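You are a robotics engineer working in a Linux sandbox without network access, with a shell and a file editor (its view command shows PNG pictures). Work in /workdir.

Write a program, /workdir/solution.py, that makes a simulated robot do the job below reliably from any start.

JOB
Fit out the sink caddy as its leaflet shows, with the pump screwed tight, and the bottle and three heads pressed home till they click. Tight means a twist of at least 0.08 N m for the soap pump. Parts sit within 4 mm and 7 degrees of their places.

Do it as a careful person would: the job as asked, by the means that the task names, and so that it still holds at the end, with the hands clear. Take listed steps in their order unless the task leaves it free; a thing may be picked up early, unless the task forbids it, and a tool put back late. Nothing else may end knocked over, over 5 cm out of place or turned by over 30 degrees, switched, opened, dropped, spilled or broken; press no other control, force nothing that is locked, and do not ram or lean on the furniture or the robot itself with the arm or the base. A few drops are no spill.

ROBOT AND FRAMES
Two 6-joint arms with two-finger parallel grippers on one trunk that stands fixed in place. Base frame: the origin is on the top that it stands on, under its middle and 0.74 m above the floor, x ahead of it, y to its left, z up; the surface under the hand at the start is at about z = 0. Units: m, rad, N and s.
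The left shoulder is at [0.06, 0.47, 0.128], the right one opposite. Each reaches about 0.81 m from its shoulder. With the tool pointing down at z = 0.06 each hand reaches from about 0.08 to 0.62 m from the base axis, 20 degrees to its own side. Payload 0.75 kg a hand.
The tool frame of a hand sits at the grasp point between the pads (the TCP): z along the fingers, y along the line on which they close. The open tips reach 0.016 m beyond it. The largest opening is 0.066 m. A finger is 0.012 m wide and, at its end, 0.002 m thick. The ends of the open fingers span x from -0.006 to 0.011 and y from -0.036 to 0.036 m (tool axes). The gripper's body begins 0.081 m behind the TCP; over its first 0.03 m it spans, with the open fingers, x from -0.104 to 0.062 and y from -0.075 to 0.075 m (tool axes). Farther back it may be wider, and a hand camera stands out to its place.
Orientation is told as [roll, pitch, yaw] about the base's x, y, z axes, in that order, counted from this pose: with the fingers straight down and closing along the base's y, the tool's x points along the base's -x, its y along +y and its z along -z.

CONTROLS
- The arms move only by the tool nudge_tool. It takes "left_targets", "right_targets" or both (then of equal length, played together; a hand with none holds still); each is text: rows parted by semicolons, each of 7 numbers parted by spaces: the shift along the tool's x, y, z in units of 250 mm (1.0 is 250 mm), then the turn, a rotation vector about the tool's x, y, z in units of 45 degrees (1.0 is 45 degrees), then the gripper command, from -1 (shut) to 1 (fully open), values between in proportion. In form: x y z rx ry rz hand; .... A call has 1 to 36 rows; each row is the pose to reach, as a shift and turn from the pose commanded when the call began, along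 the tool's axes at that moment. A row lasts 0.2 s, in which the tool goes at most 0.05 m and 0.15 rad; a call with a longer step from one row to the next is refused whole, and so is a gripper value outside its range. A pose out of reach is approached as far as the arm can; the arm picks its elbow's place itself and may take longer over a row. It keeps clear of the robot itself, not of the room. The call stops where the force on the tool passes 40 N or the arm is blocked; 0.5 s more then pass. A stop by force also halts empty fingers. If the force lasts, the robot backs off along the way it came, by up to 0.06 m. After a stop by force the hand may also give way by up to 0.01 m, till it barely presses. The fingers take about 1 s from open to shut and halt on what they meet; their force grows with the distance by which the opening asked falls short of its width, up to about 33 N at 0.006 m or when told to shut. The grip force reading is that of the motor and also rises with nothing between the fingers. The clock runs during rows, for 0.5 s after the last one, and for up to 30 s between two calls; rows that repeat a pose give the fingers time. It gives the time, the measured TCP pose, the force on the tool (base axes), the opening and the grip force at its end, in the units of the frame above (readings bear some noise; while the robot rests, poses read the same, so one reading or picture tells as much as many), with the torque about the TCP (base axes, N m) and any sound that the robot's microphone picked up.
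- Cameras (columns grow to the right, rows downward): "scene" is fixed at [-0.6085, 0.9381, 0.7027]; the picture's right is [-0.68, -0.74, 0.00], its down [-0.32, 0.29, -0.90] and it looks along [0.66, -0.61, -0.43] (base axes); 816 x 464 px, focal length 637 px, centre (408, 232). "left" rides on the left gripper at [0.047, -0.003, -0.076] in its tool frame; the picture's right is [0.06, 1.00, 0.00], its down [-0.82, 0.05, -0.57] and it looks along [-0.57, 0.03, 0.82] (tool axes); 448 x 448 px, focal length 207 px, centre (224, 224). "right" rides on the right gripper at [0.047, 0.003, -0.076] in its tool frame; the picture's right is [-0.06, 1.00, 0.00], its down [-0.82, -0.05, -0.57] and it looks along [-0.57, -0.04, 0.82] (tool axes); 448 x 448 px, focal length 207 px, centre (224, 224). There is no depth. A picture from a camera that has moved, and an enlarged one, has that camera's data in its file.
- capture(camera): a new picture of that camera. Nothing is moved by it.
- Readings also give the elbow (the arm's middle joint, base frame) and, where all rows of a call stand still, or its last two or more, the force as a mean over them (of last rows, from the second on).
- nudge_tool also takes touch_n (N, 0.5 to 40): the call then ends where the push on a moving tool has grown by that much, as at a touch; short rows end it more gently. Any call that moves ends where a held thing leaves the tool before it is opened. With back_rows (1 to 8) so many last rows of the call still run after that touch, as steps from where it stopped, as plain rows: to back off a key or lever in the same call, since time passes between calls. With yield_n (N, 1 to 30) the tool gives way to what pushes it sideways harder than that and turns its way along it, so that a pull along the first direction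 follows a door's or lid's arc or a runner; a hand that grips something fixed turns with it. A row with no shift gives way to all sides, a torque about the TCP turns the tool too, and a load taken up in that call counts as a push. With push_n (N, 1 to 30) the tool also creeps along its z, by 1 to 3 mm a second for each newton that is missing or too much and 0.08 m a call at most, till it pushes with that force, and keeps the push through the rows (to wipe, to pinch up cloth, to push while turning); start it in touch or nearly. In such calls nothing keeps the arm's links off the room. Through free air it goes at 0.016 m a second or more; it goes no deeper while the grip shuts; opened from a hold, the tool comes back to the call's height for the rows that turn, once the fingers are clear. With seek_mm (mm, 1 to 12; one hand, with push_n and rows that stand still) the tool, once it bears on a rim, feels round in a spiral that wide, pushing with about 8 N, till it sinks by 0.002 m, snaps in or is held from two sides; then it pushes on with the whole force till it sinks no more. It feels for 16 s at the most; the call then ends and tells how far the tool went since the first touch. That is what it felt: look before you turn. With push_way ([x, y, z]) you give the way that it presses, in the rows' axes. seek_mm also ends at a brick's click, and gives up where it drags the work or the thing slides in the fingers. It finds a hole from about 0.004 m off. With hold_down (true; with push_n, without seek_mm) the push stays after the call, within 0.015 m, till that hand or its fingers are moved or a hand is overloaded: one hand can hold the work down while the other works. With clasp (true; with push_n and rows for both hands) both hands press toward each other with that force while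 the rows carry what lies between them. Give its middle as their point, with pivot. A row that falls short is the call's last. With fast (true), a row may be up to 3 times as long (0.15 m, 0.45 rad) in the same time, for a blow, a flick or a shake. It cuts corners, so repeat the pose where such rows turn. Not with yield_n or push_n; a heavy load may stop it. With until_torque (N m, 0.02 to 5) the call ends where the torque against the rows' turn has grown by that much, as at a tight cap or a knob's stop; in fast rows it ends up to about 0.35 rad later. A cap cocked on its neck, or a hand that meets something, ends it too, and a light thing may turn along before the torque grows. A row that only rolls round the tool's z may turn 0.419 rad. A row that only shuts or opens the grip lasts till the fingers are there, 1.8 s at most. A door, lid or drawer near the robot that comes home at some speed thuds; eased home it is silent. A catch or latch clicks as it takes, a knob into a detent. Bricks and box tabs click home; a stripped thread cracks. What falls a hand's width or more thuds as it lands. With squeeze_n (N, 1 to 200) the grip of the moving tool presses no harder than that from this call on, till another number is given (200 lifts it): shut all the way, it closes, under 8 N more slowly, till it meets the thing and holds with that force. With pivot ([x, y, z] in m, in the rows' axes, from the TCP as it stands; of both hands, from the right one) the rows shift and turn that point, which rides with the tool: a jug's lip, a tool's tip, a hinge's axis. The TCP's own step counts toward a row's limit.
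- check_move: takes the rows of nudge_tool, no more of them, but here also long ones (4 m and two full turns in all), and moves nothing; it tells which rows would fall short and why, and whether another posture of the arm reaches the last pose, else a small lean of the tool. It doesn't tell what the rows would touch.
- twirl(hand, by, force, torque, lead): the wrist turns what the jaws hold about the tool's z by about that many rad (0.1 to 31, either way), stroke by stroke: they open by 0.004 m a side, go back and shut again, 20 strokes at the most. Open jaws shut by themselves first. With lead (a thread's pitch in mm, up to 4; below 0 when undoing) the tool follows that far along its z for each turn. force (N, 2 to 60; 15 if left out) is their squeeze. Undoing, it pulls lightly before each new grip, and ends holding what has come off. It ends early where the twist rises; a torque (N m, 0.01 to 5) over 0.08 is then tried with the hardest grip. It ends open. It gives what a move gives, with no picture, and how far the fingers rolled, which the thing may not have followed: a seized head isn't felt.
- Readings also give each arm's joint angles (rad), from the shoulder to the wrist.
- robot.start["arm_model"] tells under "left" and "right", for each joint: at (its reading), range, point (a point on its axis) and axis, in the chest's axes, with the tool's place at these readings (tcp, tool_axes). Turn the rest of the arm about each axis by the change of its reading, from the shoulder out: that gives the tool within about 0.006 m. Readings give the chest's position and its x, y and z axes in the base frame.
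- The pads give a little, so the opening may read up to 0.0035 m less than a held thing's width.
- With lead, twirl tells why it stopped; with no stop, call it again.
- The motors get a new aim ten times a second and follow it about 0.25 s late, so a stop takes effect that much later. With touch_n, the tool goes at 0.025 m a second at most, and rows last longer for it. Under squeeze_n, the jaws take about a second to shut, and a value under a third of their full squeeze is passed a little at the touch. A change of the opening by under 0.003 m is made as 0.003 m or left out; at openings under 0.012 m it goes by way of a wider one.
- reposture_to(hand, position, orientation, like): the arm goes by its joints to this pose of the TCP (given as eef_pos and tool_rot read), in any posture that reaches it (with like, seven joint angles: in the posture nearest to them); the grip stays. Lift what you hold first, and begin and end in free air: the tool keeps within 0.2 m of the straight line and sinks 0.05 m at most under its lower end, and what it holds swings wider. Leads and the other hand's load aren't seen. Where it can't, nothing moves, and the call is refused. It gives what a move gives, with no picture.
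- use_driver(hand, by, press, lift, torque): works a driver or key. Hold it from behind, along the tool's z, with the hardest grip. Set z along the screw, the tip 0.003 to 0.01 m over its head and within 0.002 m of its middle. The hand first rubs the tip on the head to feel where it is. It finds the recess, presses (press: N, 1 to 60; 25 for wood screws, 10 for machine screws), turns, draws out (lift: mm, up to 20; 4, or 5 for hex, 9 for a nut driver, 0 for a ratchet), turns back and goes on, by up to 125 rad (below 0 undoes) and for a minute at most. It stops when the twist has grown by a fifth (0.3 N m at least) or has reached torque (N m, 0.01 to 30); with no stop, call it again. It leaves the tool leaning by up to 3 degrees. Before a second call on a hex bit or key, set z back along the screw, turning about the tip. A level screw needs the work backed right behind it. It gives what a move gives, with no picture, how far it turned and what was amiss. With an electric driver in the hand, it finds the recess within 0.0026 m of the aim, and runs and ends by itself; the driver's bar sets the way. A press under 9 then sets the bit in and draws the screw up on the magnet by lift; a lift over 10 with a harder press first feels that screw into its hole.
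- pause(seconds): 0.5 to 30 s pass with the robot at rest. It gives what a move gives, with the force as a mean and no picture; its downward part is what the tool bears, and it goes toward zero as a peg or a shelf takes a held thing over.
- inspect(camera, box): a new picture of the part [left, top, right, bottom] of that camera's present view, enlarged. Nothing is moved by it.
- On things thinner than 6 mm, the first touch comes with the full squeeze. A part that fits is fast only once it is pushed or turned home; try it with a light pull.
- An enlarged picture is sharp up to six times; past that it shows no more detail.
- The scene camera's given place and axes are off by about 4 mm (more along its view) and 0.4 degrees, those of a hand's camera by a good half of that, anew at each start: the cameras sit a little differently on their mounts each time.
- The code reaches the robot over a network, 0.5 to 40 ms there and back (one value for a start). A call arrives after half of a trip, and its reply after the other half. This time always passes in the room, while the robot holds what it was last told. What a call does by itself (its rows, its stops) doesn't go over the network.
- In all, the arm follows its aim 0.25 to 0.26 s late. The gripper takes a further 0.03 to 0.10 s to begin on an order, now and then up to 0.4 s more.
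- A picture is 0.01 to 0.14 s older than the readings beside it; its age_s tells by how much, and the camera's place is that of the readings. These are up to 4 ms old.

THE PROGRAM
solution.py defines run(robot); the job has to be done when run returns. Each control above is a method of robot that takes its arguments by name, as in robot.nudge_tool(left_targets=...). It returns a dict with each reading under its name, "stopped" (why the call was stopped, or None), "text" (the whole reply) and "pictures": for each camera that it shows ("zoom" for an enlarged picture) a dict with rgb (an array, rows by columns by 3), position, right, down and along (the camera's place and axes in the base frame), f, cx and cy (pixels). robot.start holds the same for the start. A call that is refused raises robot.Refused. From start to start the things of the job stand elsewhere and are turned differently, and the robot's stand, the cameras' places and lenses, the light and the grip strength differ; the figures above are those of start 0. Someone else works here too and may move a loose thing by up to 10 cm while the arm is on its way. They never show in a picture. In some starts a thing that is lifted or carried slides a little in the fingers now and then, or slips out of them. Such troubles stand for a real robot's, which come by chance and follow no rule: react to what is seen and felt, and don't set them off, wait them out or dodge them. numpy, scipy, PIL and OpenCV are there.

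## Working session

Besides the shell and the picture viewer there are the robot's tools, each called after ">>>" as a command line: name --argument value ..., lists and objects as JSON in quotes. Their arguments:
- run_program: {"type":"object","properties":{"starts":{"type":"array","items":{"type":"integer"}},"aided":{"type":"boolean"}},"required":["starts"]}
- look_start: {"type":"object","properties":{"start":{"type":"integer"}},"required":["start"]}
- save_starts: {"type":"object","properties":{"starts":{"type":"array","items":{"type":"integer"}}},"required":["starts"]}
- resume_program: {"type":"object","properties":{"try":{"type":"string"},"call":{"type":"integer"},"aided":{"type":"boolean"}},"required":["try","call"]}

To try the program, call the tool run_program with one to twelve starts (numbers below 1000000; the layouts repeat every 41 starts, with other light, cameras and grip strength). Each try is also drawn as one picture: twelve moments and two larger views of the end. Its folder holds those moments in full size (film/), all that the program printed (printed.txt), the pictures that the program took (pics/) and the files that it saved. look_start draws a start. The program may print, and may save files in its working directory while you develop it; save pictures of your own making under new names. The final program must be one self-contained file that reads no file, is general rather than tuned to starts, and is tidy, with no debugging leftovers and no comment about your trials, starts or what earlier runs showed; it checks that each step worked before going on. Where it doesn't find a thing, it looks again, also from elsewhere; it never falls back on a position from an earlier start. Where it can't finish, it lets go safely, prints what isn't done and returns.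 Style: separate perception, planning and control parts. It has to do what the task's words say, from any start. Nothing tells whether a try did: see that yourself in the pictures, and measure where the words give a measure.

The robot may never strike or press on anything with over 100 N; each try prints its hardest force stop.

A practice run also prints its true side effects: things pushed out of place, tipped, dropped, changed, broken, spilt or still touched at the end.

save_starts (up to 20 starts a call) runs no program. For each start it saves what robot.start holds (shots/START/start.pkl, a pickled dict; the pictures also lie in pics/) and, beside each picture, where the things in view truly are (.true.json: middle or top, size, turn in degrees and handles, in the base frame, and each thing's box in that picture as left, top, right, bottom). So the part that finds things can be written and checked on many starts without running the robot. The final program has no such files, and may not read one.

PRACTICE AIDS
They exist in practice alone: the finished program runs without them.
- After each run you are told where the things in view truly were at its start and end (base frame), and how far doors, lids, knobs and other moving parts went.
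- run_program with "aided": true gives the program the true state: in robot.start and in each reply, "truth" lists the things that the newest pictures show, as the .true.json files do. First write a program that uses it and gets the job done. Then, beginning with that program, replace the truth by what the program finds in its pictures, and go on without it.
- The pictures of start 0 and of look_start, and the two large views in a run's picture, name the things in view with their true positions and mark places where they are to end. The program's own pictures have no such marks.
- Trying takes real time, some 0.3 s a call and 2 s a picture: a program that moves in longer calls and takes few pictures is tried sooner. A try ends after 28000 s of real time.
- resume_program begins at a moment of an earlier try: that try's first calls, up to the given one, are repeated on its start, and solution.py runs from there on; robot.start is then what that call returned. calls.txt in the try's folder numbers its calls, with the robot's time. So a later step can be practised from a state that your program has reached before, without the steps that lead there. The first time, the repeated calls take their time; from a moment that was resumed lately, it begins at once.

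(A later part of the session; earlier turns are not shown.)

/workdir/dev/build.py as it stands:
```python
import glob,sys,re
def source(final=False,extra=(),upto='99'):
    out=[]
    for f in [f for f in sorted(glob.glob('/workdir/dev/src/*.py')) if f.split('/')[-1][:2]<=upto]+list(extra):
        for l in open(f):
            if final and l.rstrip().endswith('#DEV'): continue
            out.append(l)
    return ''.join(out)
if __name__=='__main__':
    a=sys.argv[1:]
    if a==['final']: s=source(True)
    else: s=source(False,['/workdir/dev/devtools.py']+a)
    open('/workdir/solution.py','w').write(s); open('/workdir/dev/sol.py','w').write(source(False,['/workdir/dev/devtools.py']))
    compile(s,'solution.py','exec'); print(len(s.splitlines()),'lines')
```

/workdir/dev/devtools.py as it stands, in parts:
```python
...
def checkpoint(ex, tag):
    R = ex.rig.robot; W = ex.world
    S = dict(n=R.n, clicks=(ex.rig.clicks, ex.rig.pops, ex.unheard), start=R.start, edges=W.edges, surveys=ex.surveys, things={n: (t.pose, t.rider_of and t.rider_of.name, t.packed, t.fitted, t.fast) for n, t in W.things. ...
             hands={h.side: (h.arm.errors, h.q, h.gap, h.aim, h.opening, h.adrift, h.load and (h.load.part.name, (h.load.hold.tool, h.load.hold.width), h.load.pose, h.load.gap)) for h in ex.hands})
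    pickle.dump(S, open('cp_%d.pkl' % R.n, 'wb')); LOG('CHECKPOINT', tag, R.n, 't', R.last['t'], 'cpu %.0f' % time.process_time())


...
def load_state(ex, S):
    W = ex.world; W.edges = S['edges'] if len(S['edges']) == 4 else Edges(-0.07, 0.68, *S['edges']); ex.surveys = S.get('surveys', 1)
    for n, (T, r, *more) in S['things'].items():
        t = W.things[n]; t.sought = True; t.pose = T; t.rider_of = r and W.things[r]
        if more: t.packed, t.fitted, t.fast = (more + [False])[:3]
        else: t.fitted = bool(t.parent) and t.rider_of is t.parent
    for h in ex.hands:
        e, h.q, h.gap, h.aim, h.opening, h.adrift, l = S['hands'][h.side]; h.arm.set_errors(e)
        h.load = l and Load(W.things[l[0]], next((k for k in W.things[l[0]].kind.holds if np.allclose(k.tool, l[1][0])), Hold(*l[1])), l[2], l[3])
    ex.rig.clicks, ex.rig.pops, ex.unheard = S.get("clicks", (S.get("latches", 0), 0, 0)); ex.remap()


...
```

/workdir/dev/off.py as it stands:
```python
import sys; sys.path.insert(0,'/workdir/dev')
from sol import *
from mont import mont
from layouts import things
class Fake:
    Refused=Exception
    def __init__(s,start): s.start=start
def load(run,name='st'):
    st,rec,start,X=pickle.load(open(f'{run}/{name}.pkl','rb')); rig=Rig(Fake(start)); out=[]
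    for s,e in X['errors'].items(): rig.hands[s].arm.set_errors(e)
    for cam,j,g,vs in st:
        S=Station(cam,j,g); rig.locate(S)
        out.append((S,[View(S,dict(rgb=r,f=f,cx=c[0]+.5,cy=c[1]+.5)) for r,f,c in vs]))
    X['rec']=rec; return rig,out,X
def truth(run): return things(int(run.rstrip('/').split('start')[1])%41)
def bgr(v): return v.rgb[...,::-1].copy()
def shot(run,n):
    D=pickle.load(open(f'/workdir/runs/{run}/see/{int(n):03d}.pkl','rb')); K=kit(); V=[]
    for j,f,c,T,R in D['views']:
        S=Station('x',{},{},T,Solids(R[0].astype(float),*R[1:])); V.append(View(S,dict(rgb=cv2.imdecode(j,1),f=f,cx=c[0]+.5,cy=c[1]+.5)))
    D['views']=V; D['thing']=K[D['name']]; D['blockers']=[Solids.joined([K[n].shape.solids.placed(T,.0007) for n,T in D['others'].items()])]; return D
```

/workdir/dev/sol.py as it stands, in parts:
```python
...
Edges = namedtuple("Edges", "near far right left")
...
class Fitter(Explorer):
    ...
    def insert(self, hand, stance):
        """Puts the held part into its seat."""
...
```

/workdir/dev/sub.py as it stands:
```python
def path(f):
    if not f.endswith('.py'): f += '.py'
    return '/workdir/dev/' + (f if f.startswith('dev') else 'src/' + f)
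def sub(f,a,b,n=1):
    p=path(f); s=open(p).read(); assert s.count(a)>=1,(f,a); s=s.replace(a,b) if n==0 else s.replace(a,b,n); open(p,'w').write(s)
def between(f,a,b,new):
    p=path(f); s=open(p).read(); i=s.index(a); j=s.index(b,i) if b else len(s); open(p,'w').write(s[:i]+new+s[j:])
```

```bash
cd /workdir && sleep 20; cat /tmp/a.txt /tmp/b.txt | cut -c1-200; ps aux | grep -c "t20.py"; ps aux --sort=-%cpu | head -5 | cut -c1-150
```

```text
0 31s l0>l0 | l0>l0 | l35'>l54 | l48>l41 Tl0 | l0>l0 | r14>r14 | r0>r0 | r14>r14 | r36>r53 | l36>l53_l0>l0 | l20>l70_l7>l7 | l36>l53_l7>l7
1 48s l29>l29 | l42>l42! | l48'>l41 | l20>l70! Tl0 | r0>r0 | r0>r0 | r0>r0 | r0>r0 | r20>r70 | l36>l53_l14>l14 | r0>r0_r48>r41_r0>r0 | r36>r53_r7>r7
2 38s l0>l0 | l0>l0 | r48>r41 | l14!>l0_l48>l41 Tr0 | r0>r0 | r30>r30 | r41>r41 | r30>r30 | r20>r70! | l36>l53_l7>l7 | l36>l53_l0>l0 | l36>l53_l7>l7
3 36s l0>l0 | l0>l0 | l47>l42 | l0>l0_l48>l41 Tl0 | l30>l30 | r14>r14 | r0>r0 | r14>r14 | l20>l70! | l20>l70_l0>l0 | l36>l53_l0>l0 | l20>l70_l7>l7
4 45s l0>l0 | l0>l0 | l0>l0_l48>l41 | l20>l70! Tr0 | r0>r0 | r30>r30 | r0>r0_l0>l0 | ? | r0>r0_l48>l41 | l36>l53_l0>l0 | l20>l70_l7>l7 | l36>l53_l7>l7
5 34s l14>l14 | l30>l30 | l0>l0_l47>l42 | l0>l0_l48>l41 Tl0 | r29>r29 | r0>r0 | r0>r0 | r0>r0 | r48>r41 | l36>l53_r7>r7 | l36>l53_r0>r0 | l36>l53_r7>r7
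6 30s l0>l0 | l0>l0 | l0>l0_l47>l42 | l20>l70! Tl0 | l0>l0 | r14>r14 | r0>r0 | r14>r14 | r36>r53 | l36>l53_l0>l0 | l36>l53_l7>l7 | l36>l53_l7>l7
7 45s l29>l29 | l42>l42! | r36>r53 | r0>r0_r48>r41 Tl0 | l0>l0 | r0>r0 | r0>r0 | r0>r0 | r48>r41 | l36>l53_l14>l14 | r0>r0_r48>r41_r7>r7 | l35>l54_r7>r7
8 38s l30>l30 | l14>l14 | l47>l42 | l48>l41 Tr0 | r14>r14 | r30>r30 | r0>r0_l0>l0 | l14>l14 | r36>r53 | l20>l70_r7>r7 | r36>r53_r14>r14 | l36>l53_r14>r14
9 43s l0>l0 | l0>l0 | l36>l53 | l20>l70! Tl0 | r30>r30 | r0>r0 | r0>r0 | r0>r0 | r20>r70 | l35>l54_l0>l0 | l36>l53_l7>l7 | r0>r0_r48>r41_l7>l7
10 35s l29>l29 | l14>l14 | l48>l41 | r48>r41 Tr0 | r0>r0 | r14>r14 | r30>r30 | r14>r14 | r0>r0_r48>r41 | l36>l53_r0>r0 | l36>l53_r7>r7 | l36>l53_r7>r7
11 48s l14>l14 | l29>l29 | r48>r41 | l20>l70! Tl0 | r41>r41 | r0>r0 | r0>r0 | r0>r0 | r20>r70 | l36>l53_l7>l7 | l0>l0_l48>l41_l14>l14 | r36>r53_r7>r7
12 38s l42>l42 | l29>l29 | r47>r42 | r20>r70! Tr0 | r0>r0 | r30>r30 | r14>r14_l0>l0 | r30>r30 | r36>r53 | l48>l41_r7>r7 | l36>l53_r14>r14 | r36>r53_r14>r14
13 35s l14>l14 | l14>l14 | l35>l54 | l20>l70! Tl0 | r30>r30 | r0>r0 | r0>r0 | r14>r14 | r20>r70 | l36>l53_l7>l7 | l36>l53_l14>l14 | l36>l53_r7>r7
0 34s l0>l0 | l0>l0 | l19>l19_l48>l41 | l20>l70! Tl0 | l0>l0 | r14>r14 | r0>r0 | r14>r14 | r48>r41 | l36>l53_l0>l0 | l20>l70_l7>l7 | l36>l53_l7>l7
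1 46s l29>l29 | l42>l42! | l48>l41 | l20>l70! Tl0 | r0>r0 | r0>r0 | r0>r0 | r0>r0 | r48>r41 | l36>l53_l14>l14 | r0>r0_r48>r41_r0>r0 | r36>r53_r7>r7
2 33s l0>l0 | l0>l0 | l48>l41 | l15!>l0_l48>l41 Tr0 | r0>r0 | r30>r30 | r41>r41 | r30>r30 | r48>r41 | l36>l53_l7>l7 | l36>l53_l0>l0 | l36>l53_l7>l7
3 36s l0>l0 | l0>l0 | l36>l53 | l20>l70! Tl0 | l30>l30 | r14>r14 | r0>r0 | r14>r14 | r20>r70! | l20>l70_l0>l0 | l36>l53_l0>l0 | l20>l70_l7>l7
4 41s l0>l0 | l0>l0 | r20>r70_r0>r0 | l20>l70! Tr0 | r0>r0 | r30>r30 | r0>r0_l0>l0 | ? | r36>r53 | l36>l53_l0>l0 | l20>l70_l7>l7 | l36>l53_l7>l7
5 29s l14>l14 | l30>l30 | l47>l42 | FAIL | r29>r29 | r0>r0 | r0>r0 | r0>r0 | r36>r53 | l36>l53_r7>r7 | l36>l53_r0>r0 | l36>l53_r7>r7
6 28s l0>l0 | l0>l0 | l47>l42 | l20'>l70! Tl0 | l0>l0 | r14>r14 | r0>r0 | r14>r14 | r48>r41 | l36>l53_l0>l0 | l36>l53_l7>l7 | l36>l53_l7>l7
7 40s l29>l29 | l42>l42! | l48>l41 | r48>r41 Tl0 | l0>l0 | r0>r0 | r0>r0 | r0>r0 | r36>r53 | l36>l53_l14>l14 | r0>r0_r48>r41_r7>r7 | l35>l54_r7>r7
8 41s l30>l30 | l14>l14 | l0>l0_l47>l42 | l48>l41 Tr0 | r14>r14 | r30>r30 | r0>r0_l0>l0 | l14>l14 | r36>r53 | l20>l70_r7>r7 | r36>r53_r14>r14 | l36>l53_r14>r14
9 46s l0>l0 | l0>l0 | l20>l70! | r38!>r53! Tl0 | r30>r30 | r0>r0 | r0>r0 | r0>r0 | r20>r70 | l35>l54_l0>l0 | l36>l53_l7>l7 | r0>r0_r48>r41_l7>l7
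10 30s l29>l29 | l14>l14 | r35>r54 | l20>l70! Tr0 | r0>r0 | r14>r14 | r30>r30 | r14>r14 | r35>r54 | l36>l53_r0>r0 | l36>l53_r7>r7 | l36>l53_r7>r7
11 48s l14>l14 | l29>l29 | l0>l0_l47>l42 | l20>l70! Tl0 | r41>r41 | r0>r0 | r0>r0 | r0>r0 | r48>r41 | l36>l53_l7>l7 | l0>l0_l48>l41_l14>l14 | r36>r53_r7>r7
12 44s l42>l42 | l29>l29 | r36'>r53_r0>r0 | l20>l70! Tr0 | r0>r0 | r30>r30 | r14>r14_l0>l0 | r30>r30 | r0>r0_l48>l41 | l48>l41_r7>r7 | l36>l53_r14>r14 | r36>r53_r14>r14
13 31s l14>l14 | l14>l14 | l36>l53 | l0>l0_l48>l41 Tl0 | r30>r30 | r0>r0 | r0>r0 | r14>r14 | r48>r41 | l36>l53_l7>l7 | l36>l53_l14>l14 | l36>l53_r7>r7
14 35s l0>l0 | l0>l0 | l35>l54 | l20>l70! Tl0 | r42>r42! | r14>r14 | r14>r14 | r14>r14 | r48>r41 | l36>l53_l0>l0 | l36>l53_l7>l7 | l36>l53_l7>l7
1
USER       PID %CPU %MEM    VSZ   RSS TTY      STAT START   TIME COMMAND
root         1  0.7  0.3  67252 15068 ?        S<Ll 01:50   5:42 /process_api --firecracker-init --addr 0.0.0.0:2024 --max-ws-buffer-size 32768 --bloc
root      2798  0.5  0.0      0     0 ?        I    02:43   3:53 [kdamond.0]
root     14048  0.0  0.0      0     0 ?        I    15:05   0:00 [kworker/1:0-cgroup_pidlist_destroy]
```

```bash
cd /workdir && python3 dev/build.py && cat dev/resume.txt
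```

```text
3122 lines
```

>>> run_program --starts '[42,43,44,45,46,47,48,73,106,119]' --aided true

```text
start 42: the program crashed; ended at 167 s after 116 calls; force stops 0; side effects: none; picture: runs/069_start42/film.png
truly, at the start (base frame, m): sink caddy middle [0.327, -0.105, 0.021], turned -89.0 degrees; caddy divider middle [0.471, 0.219, 0.032], turned -95.0 degrees; caddy divider middle [0.468, 0.174, 0.032], turned -95.0 degrees; washing-up pad middle [0.428, 0.373, 0.013], turned -164.0 degrees; washing-up pad middle [0.446, -0.073, 0.013], turned 173.0 degrees; washing-up pad middle [0.192, -0.111, 0.013], turned 19.0 degrees; dish brush handle middle [0.402, -0.373, 0.054], turned -76.0 degrees; cup brush handle middle [0.325, -0.367, 0.064], turned -99.0 degrees; dish soap bottle middle [0.186, 0.15, 0.027], turned -161.0 degrees; soap pump middle [0.159, 0.03, 0.017], turned -18.0 degrees; pump head middle [0.27, -0.304, 0.011], turned -127.0 degrees; dish brush head middle [0.556, -0.462, 0.022], turned 88.0 degrees; cup brush head middle [0.391, -0.429, 0.02], turned -6.0 degrees; packing block middle [0.468, 0.174, 0.034], turned -95.0 degrees; caddy leaflet middle [0.619, -0.136, 0.133], turned -89.0 degrees
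truly, at the end (base frame, m): sink caddy middle [0.327, -0.105, 0.021], turned -89.0 degrees; caddy divider middle [0.471, 0.219, 0.032], turned -95.0 degrees; caddy divider middle [0.468, 0.174, 0.032], turned -95.0 degrees; washing-up pad middle [0.428, 0.373, 0.013], turned -164.0 degrees; washing-up pad middle [0.446, -0.073, 0.013], turned 173.0 degrees; washing-up pad middle [0.192, -0.111, 0.013], turned 19.0 degrees; dish brush handle middle [0.402, -0.373, 0.054], turned -76.0 degrees; cup brush handle middle [0.325, -0.367, 0.064], turned -99.0 degrees; dish soap bottle middle [0.186, 0.15, 0.027], turned -161.0 degrees; soap pump middle [0.159, 0.03, 0.017], turned -18.0 degrees; pump head middle [0.27, -0.304, 0.011], turned -127.0 degrees; dish brush head middle [0.556, -0.462, 0.022], turned 88.0 degrees; cup brush head middle [0.391, -0.429, 0.02], turned -6.0 degrees
Traceback (most recent call last):
  File "solution.py", line 3118, in run
    job.work()
    ~~~~~~~~^^
  File "solution.py", line 2970, in work
    self.finish(part)
    ~~~~~~~~~~~^^^^^^
  File "solution.py", line 2948, in finish
    checkpoint(self, part.name)  #DEV
    ~~~~~~~~~~^^^^^^^^^^^^^^^^^
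  File "solution.py", line 3090, in checkpoint
    pickle.dump(S, open('cp_%d.pkl' % R.n, 'wb')); LOG('CHECKPOINT', tag, R.n, 't', R.last['t'], 'cpu %.0f' % time.process_time())
    ~~~~~~~~~~~^^^^^^^^^^^^^^^^^^^^^^^^^^^^^^^^^^
_pickle.PicklingError: Can't pickle <class '<run_path>.Edges'>: import of module '<run_path>' failed

start 43: the program crashed; ended at 161 s after 113 calls; force stops 0; side effects: none; picture: runs/069_start43/film.png
truly, at the start (base frame, m): sink caddy middle [0.341, 0.05, 0.021], turned 118.0 degrees; caddy divider middle [0.417, 0.352, 0.032], turned -88.0 degrees; caddy divider middle [0.419, 0.307, 0.032], turned -88.0 degrees; washing-up pad middle [0.096, 0.23, 0.013], turned 34.0 degrees; washing-up pad middle [0.338, 0.573, 0.013], turned 149.0 degrees; washing-up pad middle [0.298, 0.357, 0.013], turned -134.0 degrees; dish brush handle middle [0.412, -0.149, 0.054], turned -96.0 degrees; cup brush handle middle [0.393, -0.197, 0.064], turned -97.0 degrees; dish soap bottle middle [0.145, 0.034, 0.027], turned -58.0 degrees; soap pump middle [0.354, 0.308, 0.017], turned 99.0 degrees; pump head middle [0.098, -0.205, 0.011], turned 159.0 degrees; dish brush head middle [0.297, -0.19, 0.022], turned 76.0 degrees; cup brush head middle [0.463, -0.212, 0.02], turned -165.0 degrees; packing block middle [0.419, 0.307, 0.034], turned -88.0 degrees; caddy leaflet middle [0.61, 0.125, 0.133], turned -88.0 degrees
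truly, at the end (base frame, m): sink caddy middle [0.341, 0.05, 0.021], turned 118.0 degrees; caddy divider middle [0.417, 0.352, 0.032], turned -88.0 degrees; caddy divider middle [0.419, 0.307, 0.032], turned -88.0 degrees; washing-up pad middle [0.096, 0.23, 0.013], turned 34.0 degrees; washing-up pad middle [0.338, 0.573, 0.013], turned 149.0 degrees; washing-up pad middle [0.298, 0.357, 0.013], turned -134.0 degrees; dish brush handle middle [0.412, -0.149, 0.054], turned -96.0 degrees; cup brush handle middle [0.393, -0.197, 0.064], turned -97.0 degrees; dish soap bottle middle [0.145, 0.034, 0.027], turned -58.0 degrees; soap pump middle [0.354, 0.308, 0.017], turned 99.0 degrees; pump head middle [0.098, -0.205, 0.011], turned 159.0 degrees; dish brush head middle [0.297, -0.19, 0.022], turned 76.0 degrees; cup brush head middle [0.463, -0.212, 0.02], turned -165.0 degrees; packing block middle [0.419, 0.307, 0.034], turned -88.0 degrees
Traceback (most recent call last):
  File "solution.py", line 3118, in run
    job.work()
    ~~~~~~~~^^
  File "solution.py", line 2970, in work
    self.finish(part)
    ~~~~~~~~~~~^^^^^^
  File "solution.py", line 2948, in finish
    checkpoint(self, part.name)  #DEV
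    ~~~~~~~~~~^^^^^^^^^^^^^^^^^
  File "solution.py", line 3090, in checkpoint
    pickle.dump(S, open('cp_%d.pkl' % R.n, 'wb')); LOG('CHECKPOINT', tag, R.n, 't', R.last['t'], 'cpu %.0f' % time.process_time())
    ~~~~~~~~~~~^^^^^^^^^^^^^^^^^^^^^^^^^^^^^^^^^^
_pickle.PicklingError: Can't pickle <class '<run_path>.Edges'>: import of module '<run_path>' failed

start 44: the program crashed; ended at 163 s after 114 calls; force stops 0; side effects: none; picture: runs/069_start44/film.png
truly, at the start (base frame, m): sink caddy middle [0.316, 0.123, 0.021], turned -90.0 degrees; caddy divider middle [0.394, 0.44, 0.032], turned -78.0 degrees; caddy divider middle [0.404, 0.396, 0.032], turned -78.0 degrees; washing-up pad middle [0.047, 0.169, 0.013], turned 96.0 degrees; washing-up pad middle [0.2, 0.071, 0.013], turned 173.0 degrees; washing-up pad middle [0.181, 0.221, 0.013], turned -58.0 degrees; dish brush handle middle [0.402, -0.159, 0.054], turned -105.0 degrees; cup brush handle middle [0.455, -0.245, 0.064], turned -92.0 degrees; dish soap bottle middle [0.293, 0.39, 0.027], turned 103.0 degrees; soap pump middle [0.42, 0.08, 0.017], turned -179.0 degrees; pump head middle [0.219, -0.134, 0.011], turned 115.0 degrees; dish brush head middle [0.397, -0.287, 0.022], turned 108.0 degrees; cup brush head middle [0.157, -0.009, 0.02], turned -164.0 degrees; packing block middle [0.404, 0.396, 0.034], turned -78.0 degrees; caddy leaflet middle [0.6, 0.201, 0.133], turned -87.0 degrees
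truly, at the end (base frame, m): sink caddy middle [0.316, 0.123, 0.021], turned -90.0 degrees; caddy divider middle [0.394, 0.44, 0.032], turned -78.0 degrees; caddy divider middle [0.404, 0.396, 0.032], turned -78.0 degrees; washing-up pad middle [0.047, 0.169, 0.013], turned 96.0 degrees; washing-up pad middle [0.2, 0.071, 0.013], turned 173.0 degrees; washing-up pad middle [0.181, 0.221, 0.013], turned -58.0 degrees; dish brush handle middle [0.402, -0.159, 0.054], turned -105.0 degrees; cup brush handle middle [0.455, -0.245, 0.064], turned -92.0 degrees; dish soap bottle middle [0.293, 0.39, 0.027], turned 103.0 degrees; soap pump middle [0.42, 0.08, 0.017], turned -179.0 degrees; pump head middle [0.219, -0.134, 0.011], turned 115.0 degrees; dish brush head middle [0.397, -0.287, 0.022], turned 108.0 degrees; cup brush head middle [0.157, -0.009, 0.02], turned -164.0 degrees; packing block middle [0.404, 0.396, 0.034], turned -78.0 degrees
Traceback (most recent call last):
  File "solution.py", line 3118, in run
    job.work()
    ~~~~~~~~^^
  File "solution.py", line 2970, in work
    self.finish(part)
    ~~~~~~~~~~~^^^^^^
  File "solution.py", line 2948, in finish
    checkpoint(self, part.name)  #DEV
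    ~~~~~~~~~~^^^^^^^^^^^^^^^^^
  File "solution.py", line 3090, in checkpoint
    pickle.dump(S, open('cp_%d.pkl' % R.n, 'wb')); LOG('CHECKPOINT', tag, R.n, 't', R.last['t'], 'cpu %.0f' % time.process_time())
    ~~~~~~~~~~~^^^^^^^^^^^^^^^^^^^^^^^^^^^^^^^^^^
_pickle.PicklingError: Can't pickle <class '<run_path>.Edges'>: import of module '<run_path>' failed

start 45: the program crashed; ended at 160 s after 114 calls; force stops 0; side effects: none; picture: runs/069_start45/film.png
truly, at the start (base frame, m): sink caddy middle [0.244, 0.1, 0.021], turned 90.0 degrees; caddy divider middle [0.462, 0.402, 0.032], turned -87.0 degrees; caddy divider middle [0.465, 0.357, 0.032], turned -87.0 degrees; washing-up pad middle [0.25, 0.399, 0.013], turned 66.0 degrees; washing-up pad middle [0.005, 0.113, 0.013], turned 107.0 degrees; washing-up pad middle [0.127, 0.303, 0.013], turned 36.0 degrees; dish brush handle middle [0.387, -0.2, 0.054], turned -80.0 degrees; cup brush handle middle [0.411, -0.268, 0.064], turned -55.0 degrees; dish soap bottle middle [0.117, 0.059, 0.027], turned 136.0 degrees; soap pump middle [0.378, 0.17, 0.017], turned 42.0 degrees; pump head middle [0.135, -0.168, 0.011], turned 147.0 degrees; dish brush head middle [0.003, -0.228, 0.022], turned 25.0 degrees; cup brush head middle [0.273, -0.09, 0.02], turned -5.0 degrees; packing block middle [0.465, 0.357, 0.034], turned -87.0 degrees; caddy leaflet middle [0.569, 0.025, 0.133], turned -89.0 degrees
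truly, at the end (base frame, m): sink caddy middle [0.244, 0.1, 0.021], turned 90.0 degrees; caddy divider middle [0.462, 0.402, 0.032], turned -87.0 degrees; caddy divider middle [0.465, 0.357, 0.032], turned -87.0 degrees; washing-up pad middle [0.25, 0.399, 0.013], turned 66.0 degrees; washing-up pad middle [0.005, 0.113, 0.013], turned 107.0 degrees; washing-up pad middle [0.127, 0.303, 0.013], turned 36.0 degrees; dish brush handle middle [0.387, -0.2, 0.054], turned -80.0 degrees; cup brush handle middle [0.411, -0.268, 0.064], turned -55.0 degrees; dish soap bottle middle [0.117, 0.059, 0.027], turned 136.0 degrees; soap pump middle [0.378, 0.17, 0.017], turned 42.0 degrees; pump head middle [0.135, -0.168, 0.011], turned 147.0 degrees; dish brush head middle [0.003, -0.228, 0.022], turned 25.0 degrees; cup brush head middle [0.273, -0.09, 0.02], turned -5.0 degrees; packing block middle [0.465, 0.357, 0.034], turned -87.0 degrees
Traceback (most recent call last):
  File "solution.py", line 3118, in run
    job.work()
    ~~~~~~~~^^
  File "solution.py", line 2970, in work
    self.finish(part)
    ~~~~~~~~~~~^^^^^^
  File "solution.py", line 2948, in finish
    checkpoint(self, part.name)  #DEV
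    ~~~~~~~~~~^^^^^^^^^^^^^^^^^
  File "solution.py", line 3090, in checkpoint
    pickle.dump(S, open('cp_%d.pkl' % R.n, 'wb')); LOG('CHECKPOINT', tag, R.n, 't', R.last['t'], 'cpu %.0f' % time.process_time())
    ~~~~~~~~~~~^^^^^^^^^^^^^^^^^^^^^^^^^^^^^^^^^^
_pickle.PicklingError: Can't pickle <class '<run_path>.Edges'>: import of module '<run_path>' failed

start 46: the program crashed; ended at 174 s after 117 calls; force stops 0; side effects: none; picture: runs/069_start46/film.png
truly, at the start (base frame, m): sink caddy middle [0.383, -0.07, 0.021], turned -107.0 degrees; caddy divider middle [0.513, 0.296, 0.032], turned -108.0 degrees; washing-up pad middle [0.152, 0.304, 0.013], turned -154.0 degrees; washing-up pad middle [0.375, 0.348, 0.013], turned 61.0 degrees; washing-up pad middle [0.203, -0.105, 0.013], turned -113.0 degrees; dish brush handle middle [0.297, -0.332, 0.054], turned -91.0 degrees; cup brush handle middle [0.34, -0.352, 0.064], turned -89.0 degrees; dish soap bottle middle [0.109, 0.093, 0.027], turned -122.0 degrees; soap pump middle [0.448, 0.174, 0.017], turned -13.0 degrees; pump head middle [0.13, -0.234, 0.011], turned -101.0 degrees; dish brush head middle [0.347, -0.493, 0.022], turned -145.0 degrees; cup brush head middle [0.233, -0.318, 0.02], turned -89.0 degrees; packing block middle [0.499, 0.253, 0.034], turned -108.0 degrees; caddy leaflet middle [0.617, -0.126, 0.133], turned -88.0 degrees
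truly, at the end (base frame, m): sink caddy middle [0.383, -0.07, 0.021], turned -107.0 degrees; washing-up pad middle [0.152, 0.304, 0.013], turned -154.0 degrees; washing-up pad middle [0.375, 0.348, 0.013], turned 61.0 degrees; washing-up pad middle [0.203, -0.105, 0.013], turned -113.0 degrees; dish brush handle middle [0.297, -0.332, 0.054], turned -91.0 degrees; cup brush handle middle [0.34, -0.352, 0.064], turned -89.0 degrees; dish soap bottle middle [0.109, 0.093, 0.027], turned -122.0 degrees; soap pump middle [0.448, 0.174, 0.017], turned -13.0 degrees; pump head middle [0.13, -0.234, 0.011], turned -101.0 degrees; dish brush head middle [0.347, -0.493, 0.022], turned -145.0 degrees; cup brush head middle [0.233, -0.318, 0.02], turned -89.0 degrees; packing block middle [0.499, 0.253, 0.034], turned -108.0 degrees
Traceback (most recent call last):
  File "solution.py", line 3118, in run
    job.work()
    ~~~~~~~~^^
  File "solution.py", line 2970, in work
    self.finish(part)
    ~~~~~~~~~~~^^^^^^
  File "solution.py", line 2948, in finish
    checkpoint(self, part.name)  #DEV
    ~~~~~~~~~~^^^^^^^^^^^^^^^^^
  File "solution.py", line 3090, in checkpoint
    pickle.dump(S, open('cp_%d.pkl' % R.n, 'wb')); LOG('CHECKPOINT', tag, R.n, 't', R.last['t'], 'cpu %.0f' % time.process_time())
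    ~~~~~~~~~~~^^^^^^^^^^^^^^^^^^^^^^^^^^^^^^^^^^
_pickle.PicklingError: Can't pickle <class '<run_path>.Edges'>: import of module '<run_path>' failed

start 47: the program crashed; ended at 165 s after 116 calls; force stops 0; side effects: none; picture: runs/069_start47/film.png
truly, at the start (base frame, m): sink caddy middle [0.326, 0.086, 0.021], turned -89.0 degrees; caddy divider middle [0.473, 0.474, 0.032], turned -124.0 degrees; caddy divider middle [0.448, 0.437, 0.032], turned -124.0 degrees; washing-up pad middle [0.281, 0.482, 0.013], turned -84.0 degrees; washing-up pad middle [0.064, 0.263, 0.013], turned 145.0 degrees; washing-up pad middle [0.456, 0.239, 0.013], turned -60.0 degrees; dish brush handle middle [0.463, -0.03, 0.054], turned -106.0 degrees; cup brush handle middle [0.294, -0.277, 0.064], turned -68.0 degrees; dish soap bottle middle [0.075, 0.117, 0.027], turned -118.0 degrees; soap pump middle [0.289, 0.386, 0.017], turned -180.0 degrees; pump head middle [0.185, -0.006, 0.011], turned 59.0 degrees; dish brush head middle [0.566, -0.212, 0.022], turned -179.0 degrees; cup brush head middle [0.134, -0.134, 0.02], turned -15.0 degrees; packing block middle [0.448, 0.437, 0.034], turned -124.0 degrees; caddy leaflet middle [0.626, 0.069, 0.133], turned -90.0 degrees
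truly, at the end (base frame, m): sink caddy middle [0.326, 0.086, 0.021], turned -89.0 degrees; caddy divider middle [0.473, 0.474, 0.032], turned -124.0 degrees; caddy divider middle [0.448, 0.437, 0.032], turned -124.0 degrees; washing-up pad middle [0.281, 0.482, 0.013], turned -84.0 degrees; washing-up pad middle [0.064, 0.263, 0.013], turned 145.0 degrees; washing-up pad middle [0.456, 0.239, 0.013], turned -60.0 degrees; dish brush handle middle [0.463, -0.03, 0.054], turned -106.0 degrees; cup brush handle middle [0.294, -0.277, 0.064], turned -68.0 degrees; dish soap bottle middle [0.075, 0.117, 0.027], turned -118.0 degrees; soap pump middle [0.289, 0.386, 0.017], turned -180.0 degrees; pump head middle [0.185, -0.006, 0.011], turned 59.0 degrees; dish brush head middle [0.566, -0.212, 0.022], turned -179.0 degrees; cup brush head middle [0.134, -0.134, 0.02], turned -15.0 degrees; packing block middle [0.448, 0.437, 0.034], turned -124.0 degrees
Traceback (most recent call last):
  File "solution.py", line 3118, in run
    job.work()
    ~~~~~~~~^^
  File "solution.py", line 2970, in work
    self.finish(part)
    ~~~~~~~~~~~^^^^^^
  File "solution.py", line 2948, in finish
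    checkpoint(self, part.name)  #DEV
    ~~~~~~~~~~^^^^^^^^^^^^^^^^^
  File "solution.py", line 3090, in checkpoint
    pickle.dump(S, open('cp_%d.pkl' % R.n, 'wb')); LOG('CHECKPOINT', tag, R.n, 't', R.last['t'], 'cpu %.0f' % time.process_time())
    ~~~~~~~~~~~^^^^^^^^^^^^^^^^^^^^^^^^^^^^^^^^^^
_pickle.PicklingError: Can't pickle <class '<run_path>.Edges'>: import of module '<run_path>' failed

start 48: the program crashed; ended at 166 s after 115 calls; force stops 0; side effects: none; picture: runs/069_start48/film.png
truly, at the start (base frame, m): sink caddy middle [0.352, -0.1, 0.021], turned -89.0 degrees; caddy divider middle [0.312, 0.218, 0.032], turned -89.0 degrees; caddy divider middle [0.313, 0.173, 0.032], turned -89.0 degrees; washing-up pad middle [0.044, 0.221, 0.013], turned -163.0 degrees; washing-up pad middle [0.466, -0.069, 0.013], turned -170.0 degrees; washing-up pad middle [0.184, 0.307, 0.013], turned 113.0 degrees; dish brush handle middle [0.269, -0.321, 0.054], turned -103.0 degrees; cup brush handle middle [0.34, -0.333, 0.064], turned -123.0 degrees; dish soap bottle middle [0.187, 0.123, 0.027], turned -51.0 degrees; soap pump middle [0.134, -0.07, 0.017], turned -75.0 degrees; pump head middle [0.225, -0.063, 0.011], turned -43.0 degrees; dish brush head middle [0.237, -0.185, 0.022], turned 161.0 degrees; cup brush head middle [0.434, -0.373, 0.02], turned 139.0 degrees; packing block middle [0.313, 0.173, 0.034], turned -89.0 degrees; caddy leaflet middle [0.612, -0.039, 0.133], turned -90.0 degrees
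truly, at the end (base frame, m): sink caddy middle [0.352, -0.1, 0.021], turned -89.0 degrees; caddy divider middle [0.312, 0.218, 0.032], turned -89.0 degrees; caddy divider middle [0.313, 0.173, 0.032], turned -89.0 degrees; washing-up pad middle [0.044, 0.221, 0.013], turned -163.0 degrees; washing-up pad middle [0.466, -0.069, 0.013], turned -170.0 degrees; washing-up pad middle [0.184, 0.307, 0.013], turned 113.0 degrees; dish brush handle middle [0.269, -0.321, 0.054], turned -103.0 degrees; cup brush handle middle [0.34, -0.333, 0.064], turned -123.0 degrees; dish soap bottle middle [0.187, 0.123, 0.027], turned -51.0 degrees; soap pump middle [0.134, -0.07, 0.017], turned -75.0 degrees; pump head middle [0.225, -0.063, 0.011], turned -43.0 degrees; dish brush head middle [0.237, -0.185, 0.022], turned 161.0 degrees; cup brush head middle [0.434, -0.373, 0.02], turned 139.0 degrees; packing block middle [0.313, 0.173, 0.034], turned -89.0 degrees
Traceback (most recent call last):
  File "solution.py", line 3118, in run
    job.work()
    ~~~~~~~~^^
  File "solution.py", line 2970, in work
    self.finish(part)
    ~~~~~~~~~~~^^^^^^
  File "solution.py", line 2948, in finish
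    checkpoint(self, part.name)  #DEV
    ~~~~~~~~~~^^^^^^^^^^^^^^^^^
  File "solution.py", line 3090, in checkpoint
    pickle.dump(S, open('cp_%d.pkl' % R.n, 'wb')); LOG('CHECKPOINT', tag, R.n, 't', R.last['t'], 'cpu %.0f' % time.process_time())
    ~~~~~~~~~~~^^^^^^^^^^^^^^^^^^^^^^^^^^^^^^^^^^
_pickle.PicklingError: Can't pickle <class '<run_path>.Edges'>: import of module '<run_path>' failed

start 73: the program crashed; ended at 225 s after 164 calls; force stops 0; side effects: none; picture: runs/069_start73/film.png
truly, at the start (base frame, m): sink caddy middle [0.279, -0.095, 0.021], turned -97.0 degrees; caddy divider middle [0.43, 0.281, 0.032], turned -85.0 degrees; caddy divider middle [0.434, 0.236, 0.032], turned -85.0 degrees; washing-up pad middle [0.03, 0.205, 0.013], turned 129.0 degrees; washing-up pad middle [0.255, 0.403, 0.013], turned -5.0 degrees; washing-up pad middle [0.416, 0.085, 0.043], turned 65.0 degrees; dish brush handle middle [0.381, -0.202, 0.054], turned -93.0 degrees; cup brush handle middle [0.499, -0.292, 0.064], turned -74.0 degrees; dish soap bottle middle [0.314, 0.12, 0.027], turned -11.0 degrees; soap pump middle [0.413, -0.015, 0.017], turned -65.0 degrees; pump head middle [0.456, -0.117, 0.011], turned 158.0 degrees; dish brush head middle [0.328, -0.405, 0.022], turned 39.0 degrees; cup brush head middle [0.178, -0.314, 0.02], turned -29.0 degrees; packing block middle [0.434, 0.236, 0.034], turned -85.0 degrees; caddy leaflet middle [0.613, 0.004, 0.133], turned -88.0 degrees
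truly, at the end (base frame, m): sink caddy middle [0.279, -0.095, 0.021], turned -97.0 degrees; caddy divider middle [0.43, 0.281, 0.032], turned -85.0 degrees; caddy divider middle [0.434, 0.236, 0.032], turned -85.0 degrees; washing-up pad middle [0.03, 0.205, 0.013], turned 129.0 degrees; washing-up pad middle [0.255, 0.403, 0.013], turned -5.0 degrees; washing-up pad middle [0.416, 0.085, 0.043], turned 65.0 degrees; dish brush handle middle [0.381, -0.202, 0.054], turned -93.0 degrees; cup brush handle middle [0.499, -0.292, 0.064], turned -74.0 degrees; dish soap bottle middle [0.314, 0.12, 0.027], turned -11.0 degrees; soap pump middle [0.413, -0.015, 0.017], turned -65.0 degrees; pump head middle [0.456, -0.117, 0.011], turned 158.0 degrees; dish brush head middle [0.328, -0.405, 0.022], turned 39.0 degrees; cup brush head middle [0.178, -0.314, 0.02], turned -29.0 degrees; packing block middle [0.434, 0.236, 0.034], turned -85.0 degrees
Traceback (most recent call last):
  File "solution.py", line 3118, in run
    job.work()
    ~~~~~~~~^^
  File "solution.py", line 2970, in work
    self.finish(part)
    ~~~~~~~~~~~^^^^^^
  File "solution.py", line 2948, in finish
    checkpoint(self, part.name)  #DEV
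    ~~~~~~~~~~^^^^^^^^^^^^^^^^^
  File "solution.py", line 3090, in checkpoint
    pickle.dump(S, open('cp_%d.pkl' % R.n, 'wb')); LOG('CHECKPOINT', tag, R.n, 't', R.last['t'], 'cpu %.0f' % time.process_time())
    ~~~~~~~~~~~^^^^^^^^^^^^^^^^^^^^^^^^^^^^^^^^^^
_pickle.PicklingError: Can't pickle <class '<run_path>.Edges'>: import of module '<run_path>' failed

start 106: the program crashed; ended at 167 s after 115 calls; force stops 0; side effects: none; picture: runs/069_start106/film.png
truly, at the start (base frame, m): sink caddy middle [0.418, -0.086, 0.021], turned 98.0 degrees; caddy divider middle [0.42, 0.238, 0.032], turned -86.0 degrees; caddy divider middle [0.423, 0.193, 0.032], turned -86.0 degrees; washing-up pad middle [0.279, 0.074, 0.013], turned 105.0 degrees; washing-up pad middle [0.184, 0.173, 0.013], turned 35.0 degrees; washing-up pad middle [0.383, 0.355, 0.013], turned -21.0 degrees; dish brush handle middle [0.443, -0.358, 0.054], turned -59.0 degrees; cup brush handle middle [0.489, -0.435, 0.064], turned -60.0 degrees; dish soap bottle middle [0.125, -0.219, 0.027], turned -47.0 degrees; soap pump middle [0.523, 0.316, 0.017], turned -45.0 degrees; pump head middle [0.272, -0.07, 0.011], turned 22.0 degrees; dish brush head middle [0.246, -0.434, 0.022], turned -73.0 degrees; cup brush head middle [0.278, -0.233, 0.02], turned -42.0 degrees; packing block middle [0.423, 0.193, 0.034], turned -86.0 degrees; caddy leaflet middle [0.609, -0.074, 0.133], turned -91.0 degrees
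truly, at the end (base frame, m): sink caddy middle [0.418, -0.086, 0.021], turned 98.0 degrees; caddy divider middle [0.42, 0.238, 0.032], turned -86.0 degrees; caddy divider middle [0.423, 0.193, 0.032], turned -86.0 degrees; washing-up pad middle [0.279, 0.074, 0.013], turned 105.0 degrees; washing-up pad middle [0.184, 0.173, 0.013], turned 35.0 degrees; washing-up pad middle [0.383, 0.355, 0.013], turned -21.0 degrees; dish brush handle middle [0.443, -0.358, 0.054], turned -59.0 degrees; cup brush handle middle [0.489, -0.435, 0.064], turned -60.0 degrees; dish soap bottle middle [0.125, -0.219, 0.027], turned -47.0 degrees; soap pump middle [0.523, 0.316, 0.017], turned -45.0 degrees; pump head middle [0.272, -0.07, 0.011], turned 22.0 degrees; dish brush head middle [0.246, -0.434, 0.022], turned -73.0 degrees; cup brush head middle [0.278, -0.233, 0.02], turned -42.0 degrees; packing block middle [0.423, 0.193, 0.034], turned -86.0 degrees
Traceback (most recent call last):
  File "solution.py", line 3118, in run
    job.work()
    ~~~~~~~~^^
  File "solution.py", line 2970, in work
    self.finish(part)
    ~~~~~~~~~~~^^^^^^
  File "solution.py", line 2948, in finish
    checkpoint(self, part.name)  #DEV
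    ~~~~~~~~~~^^^^^^^^^^^^^^^^^
  File "solution.py", line 3090, in checkpoint
    pickle.dump(S, open('cp_%d.pkl' % R.n, 'wb')); LOG('CHECKPOINT', tag, R.n, 't', R.last['t'], 'cpu %.0f' % time.process_time())
    ~~~~~~~~~~~^^^^^^^^^^^^^^^^^^^^^^^^^^^^^^^^^^
_pickle.PicklingError: Can't pickle <class '<run_path>.Edges'>: import of module '<run_path>' failed

start 119: the program crashed; ended at 157 s after 113 calls; force stops 0; side effects: none; picture: runs/069_start119/film.png
truly, at the start (base frame, m): sink caddy middle [0.29, 0.05, 0.021], turned -90.0 degrees; caddy divider middle [0.42, 0.422, 0.032], turned -79.0 degrees; caddy divider middle [0.429, 0.378, 0.032], turned -79.0 degrees; washing-up pad middle [0.241, 0.503, 0.013], turned 50.0 degrees; washing-up pad middle [0.221, 0.367, 0.013], turned 109.0 degrees; washing-up pad middle [0.286, 0.273, 0.013], turned 109.0 degrees; dish brush handle middle [0.293, -0.158, 0.054], turned -57.0 degrees; cup brush handle middle [0.233, -0.22, 0.064], turned -79.0 degrees; dish soap bottle middle [0.405, 0.041, 0.027], turned -131.0 degrees; soap pump middle [0.11, 0.245, 0.017], turned 114.0 degrees; pump head middle [0.196, 0.026, 0.011], turned -112.0 degrees; dish brush head middle [0.096, -0.33, 0.022], turned -10.0 degrees; cup brush head middle [0.156, -0.063, 0.02], turned 112.0 degrees; packing block middle [0.429, 0.378, 0.034], turned -79.0 degrees
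truly, at the end (base frame, m): sink caddy middle [0.29, 0.05, 0.021], turned -90.0 degrees; caddy divider middle [0.42, 0.422, 0.032], turned -79.0 degrees; caddy divider middle [0.429, 0.378, 0.032], turned -79.0 degrees; washing-up pad middle [0.241, 0.503, 0.013], turned 50.0 degrees; washing-up pad middle [0.221, 0.367, 0.013], turned 109.0 degrees; washing-up pad middle [0.286, 0.273, 0.013], turned 109.0 degrees; dish brush handle middle [0.293, -0.158, 0.054], turned -57.0 degrees; cup brush handle middle [0.233, -0.22, 0.064], turned -79.0 degrees; dish soap bottle middle [0.405, 0.041, 0.027], turned -131.0 degrees; soap pump middle [0.11, 0.245, 0.017], turned 114.0 degrees; pump head middle [0.196, 0.026, 0.011], turned -112.0 degrees; dish brush head middle [0.096, -0.33, 0.022], turned -10.0 degrees; cup brush head middle [0.156, -0.063, 0.02], turned 112.0 degrees; packing block middle [0.429, 0.378, 0.034], turned -79.0 degrees
Traceback (most recent call last):
  File "solution.py", line 3118, in run
    job.work()
    ~~~~~~~~^^
  File "solution.py", line 2970, in work
    self.finish(part)
    ~~~~~~~~~~~^^^^^^
  File "solution.py", line 2948, in finish
    checkpoint(self, part.name)  #DEV
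    ~~~~~~~~~~^^^^^^^^^^^^^^^^^
  File "solution.py", line 3090, in checkpoint
    pickle.dump(S, open('cp_%d.pkl' % R.n, 'wb')); LOG('CHECKPOINT', tag, R.n, 't', R.last['t'], 'cpu %.0f' % time.process_time())
    ~~~~~~~~~~~^^^^^^^^^^^^^^^^^^^^^^^^^^^^^^^^^^
_pickle.PicklingError: Can't pickle <class '<run_path>.Edges'>: import of module '<run_path>' failed
```

```bash
cd /workdir && python3 - <<'E'
import sys; sys.path.insert(0,'dev')
from sub import *
sub('devtools',"edges=W.edges,","edges=tuple(W.edges),")
sub('devtools',"W.edges = S['edges'] if len","W.edges = Edges(*S['edges']) if len")
E
grep -n "pickle.dump" dev/devtools.py | cut -c1-200; sed -n '/^def run/,$p' dev/devtools.py; rm -rf runs/069_*/pics; python3 dev/build.py; df -h /workdir | tail -1
```

```text
22:        pickle.dump(s.log, open('log.pkl', 'wb'))
41:    pickle.dump((st, REC, rig.robot.start, dict(errors={s: h.arm.errors for s, h in rig.hands.items()}, **extra)), open(name, 'wb'))
73:    pickle.dump(dict(name=thing.name, scale=np.ptp(guess.shape.points, axis=0) / np.ptp(thing.shape.points, axis=0), first=guess.first @ shift(*-guess.pivot), pose=guess.pose, prior=guess.prior, pi
104:    pickle.dump(S, open('cp_%d.pkl' % R.n, 'wb')); LOG('CHECKPOINT', tag, R.n, 't', R.last['t'], 'cpu %.0f' % time.process_time())
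126:    with open('moves.pkl', 'ab') as f: pickle.dump((hand.side, hand.aim, hand.q, hand.arm.droop(hand.q), hand.arm.jacobian(hand.q).T @ np.r_[hand.force, reply[hand.side + '_wrist_torque']], hand.f
135:    job.rig.robot.capture(camera='scene'); pickle.dump(job.rig.robot.truths, open('truths.pkl', 'wb'))
def run(robot):
    cv2.setNumThreads(1); job, resumed = restore(robot, Job)
    if resumed: job.prepare = lambda: None
    job.work()
    print(*job.rig.robot.sounds)
    checkpoint(job, 'end')
    job.rig.robot.capture(camera='scene'); pickle.dump(job.rig.robot.truths, open('truths.pkl', 'wb'))
    LOG('END', job.rig.robot.n, job.rig.robot.last['t'], 'cpu %.0f' % time.process_time())
3122 lines
/dev/vda        252G   27G   55G  33% /
```

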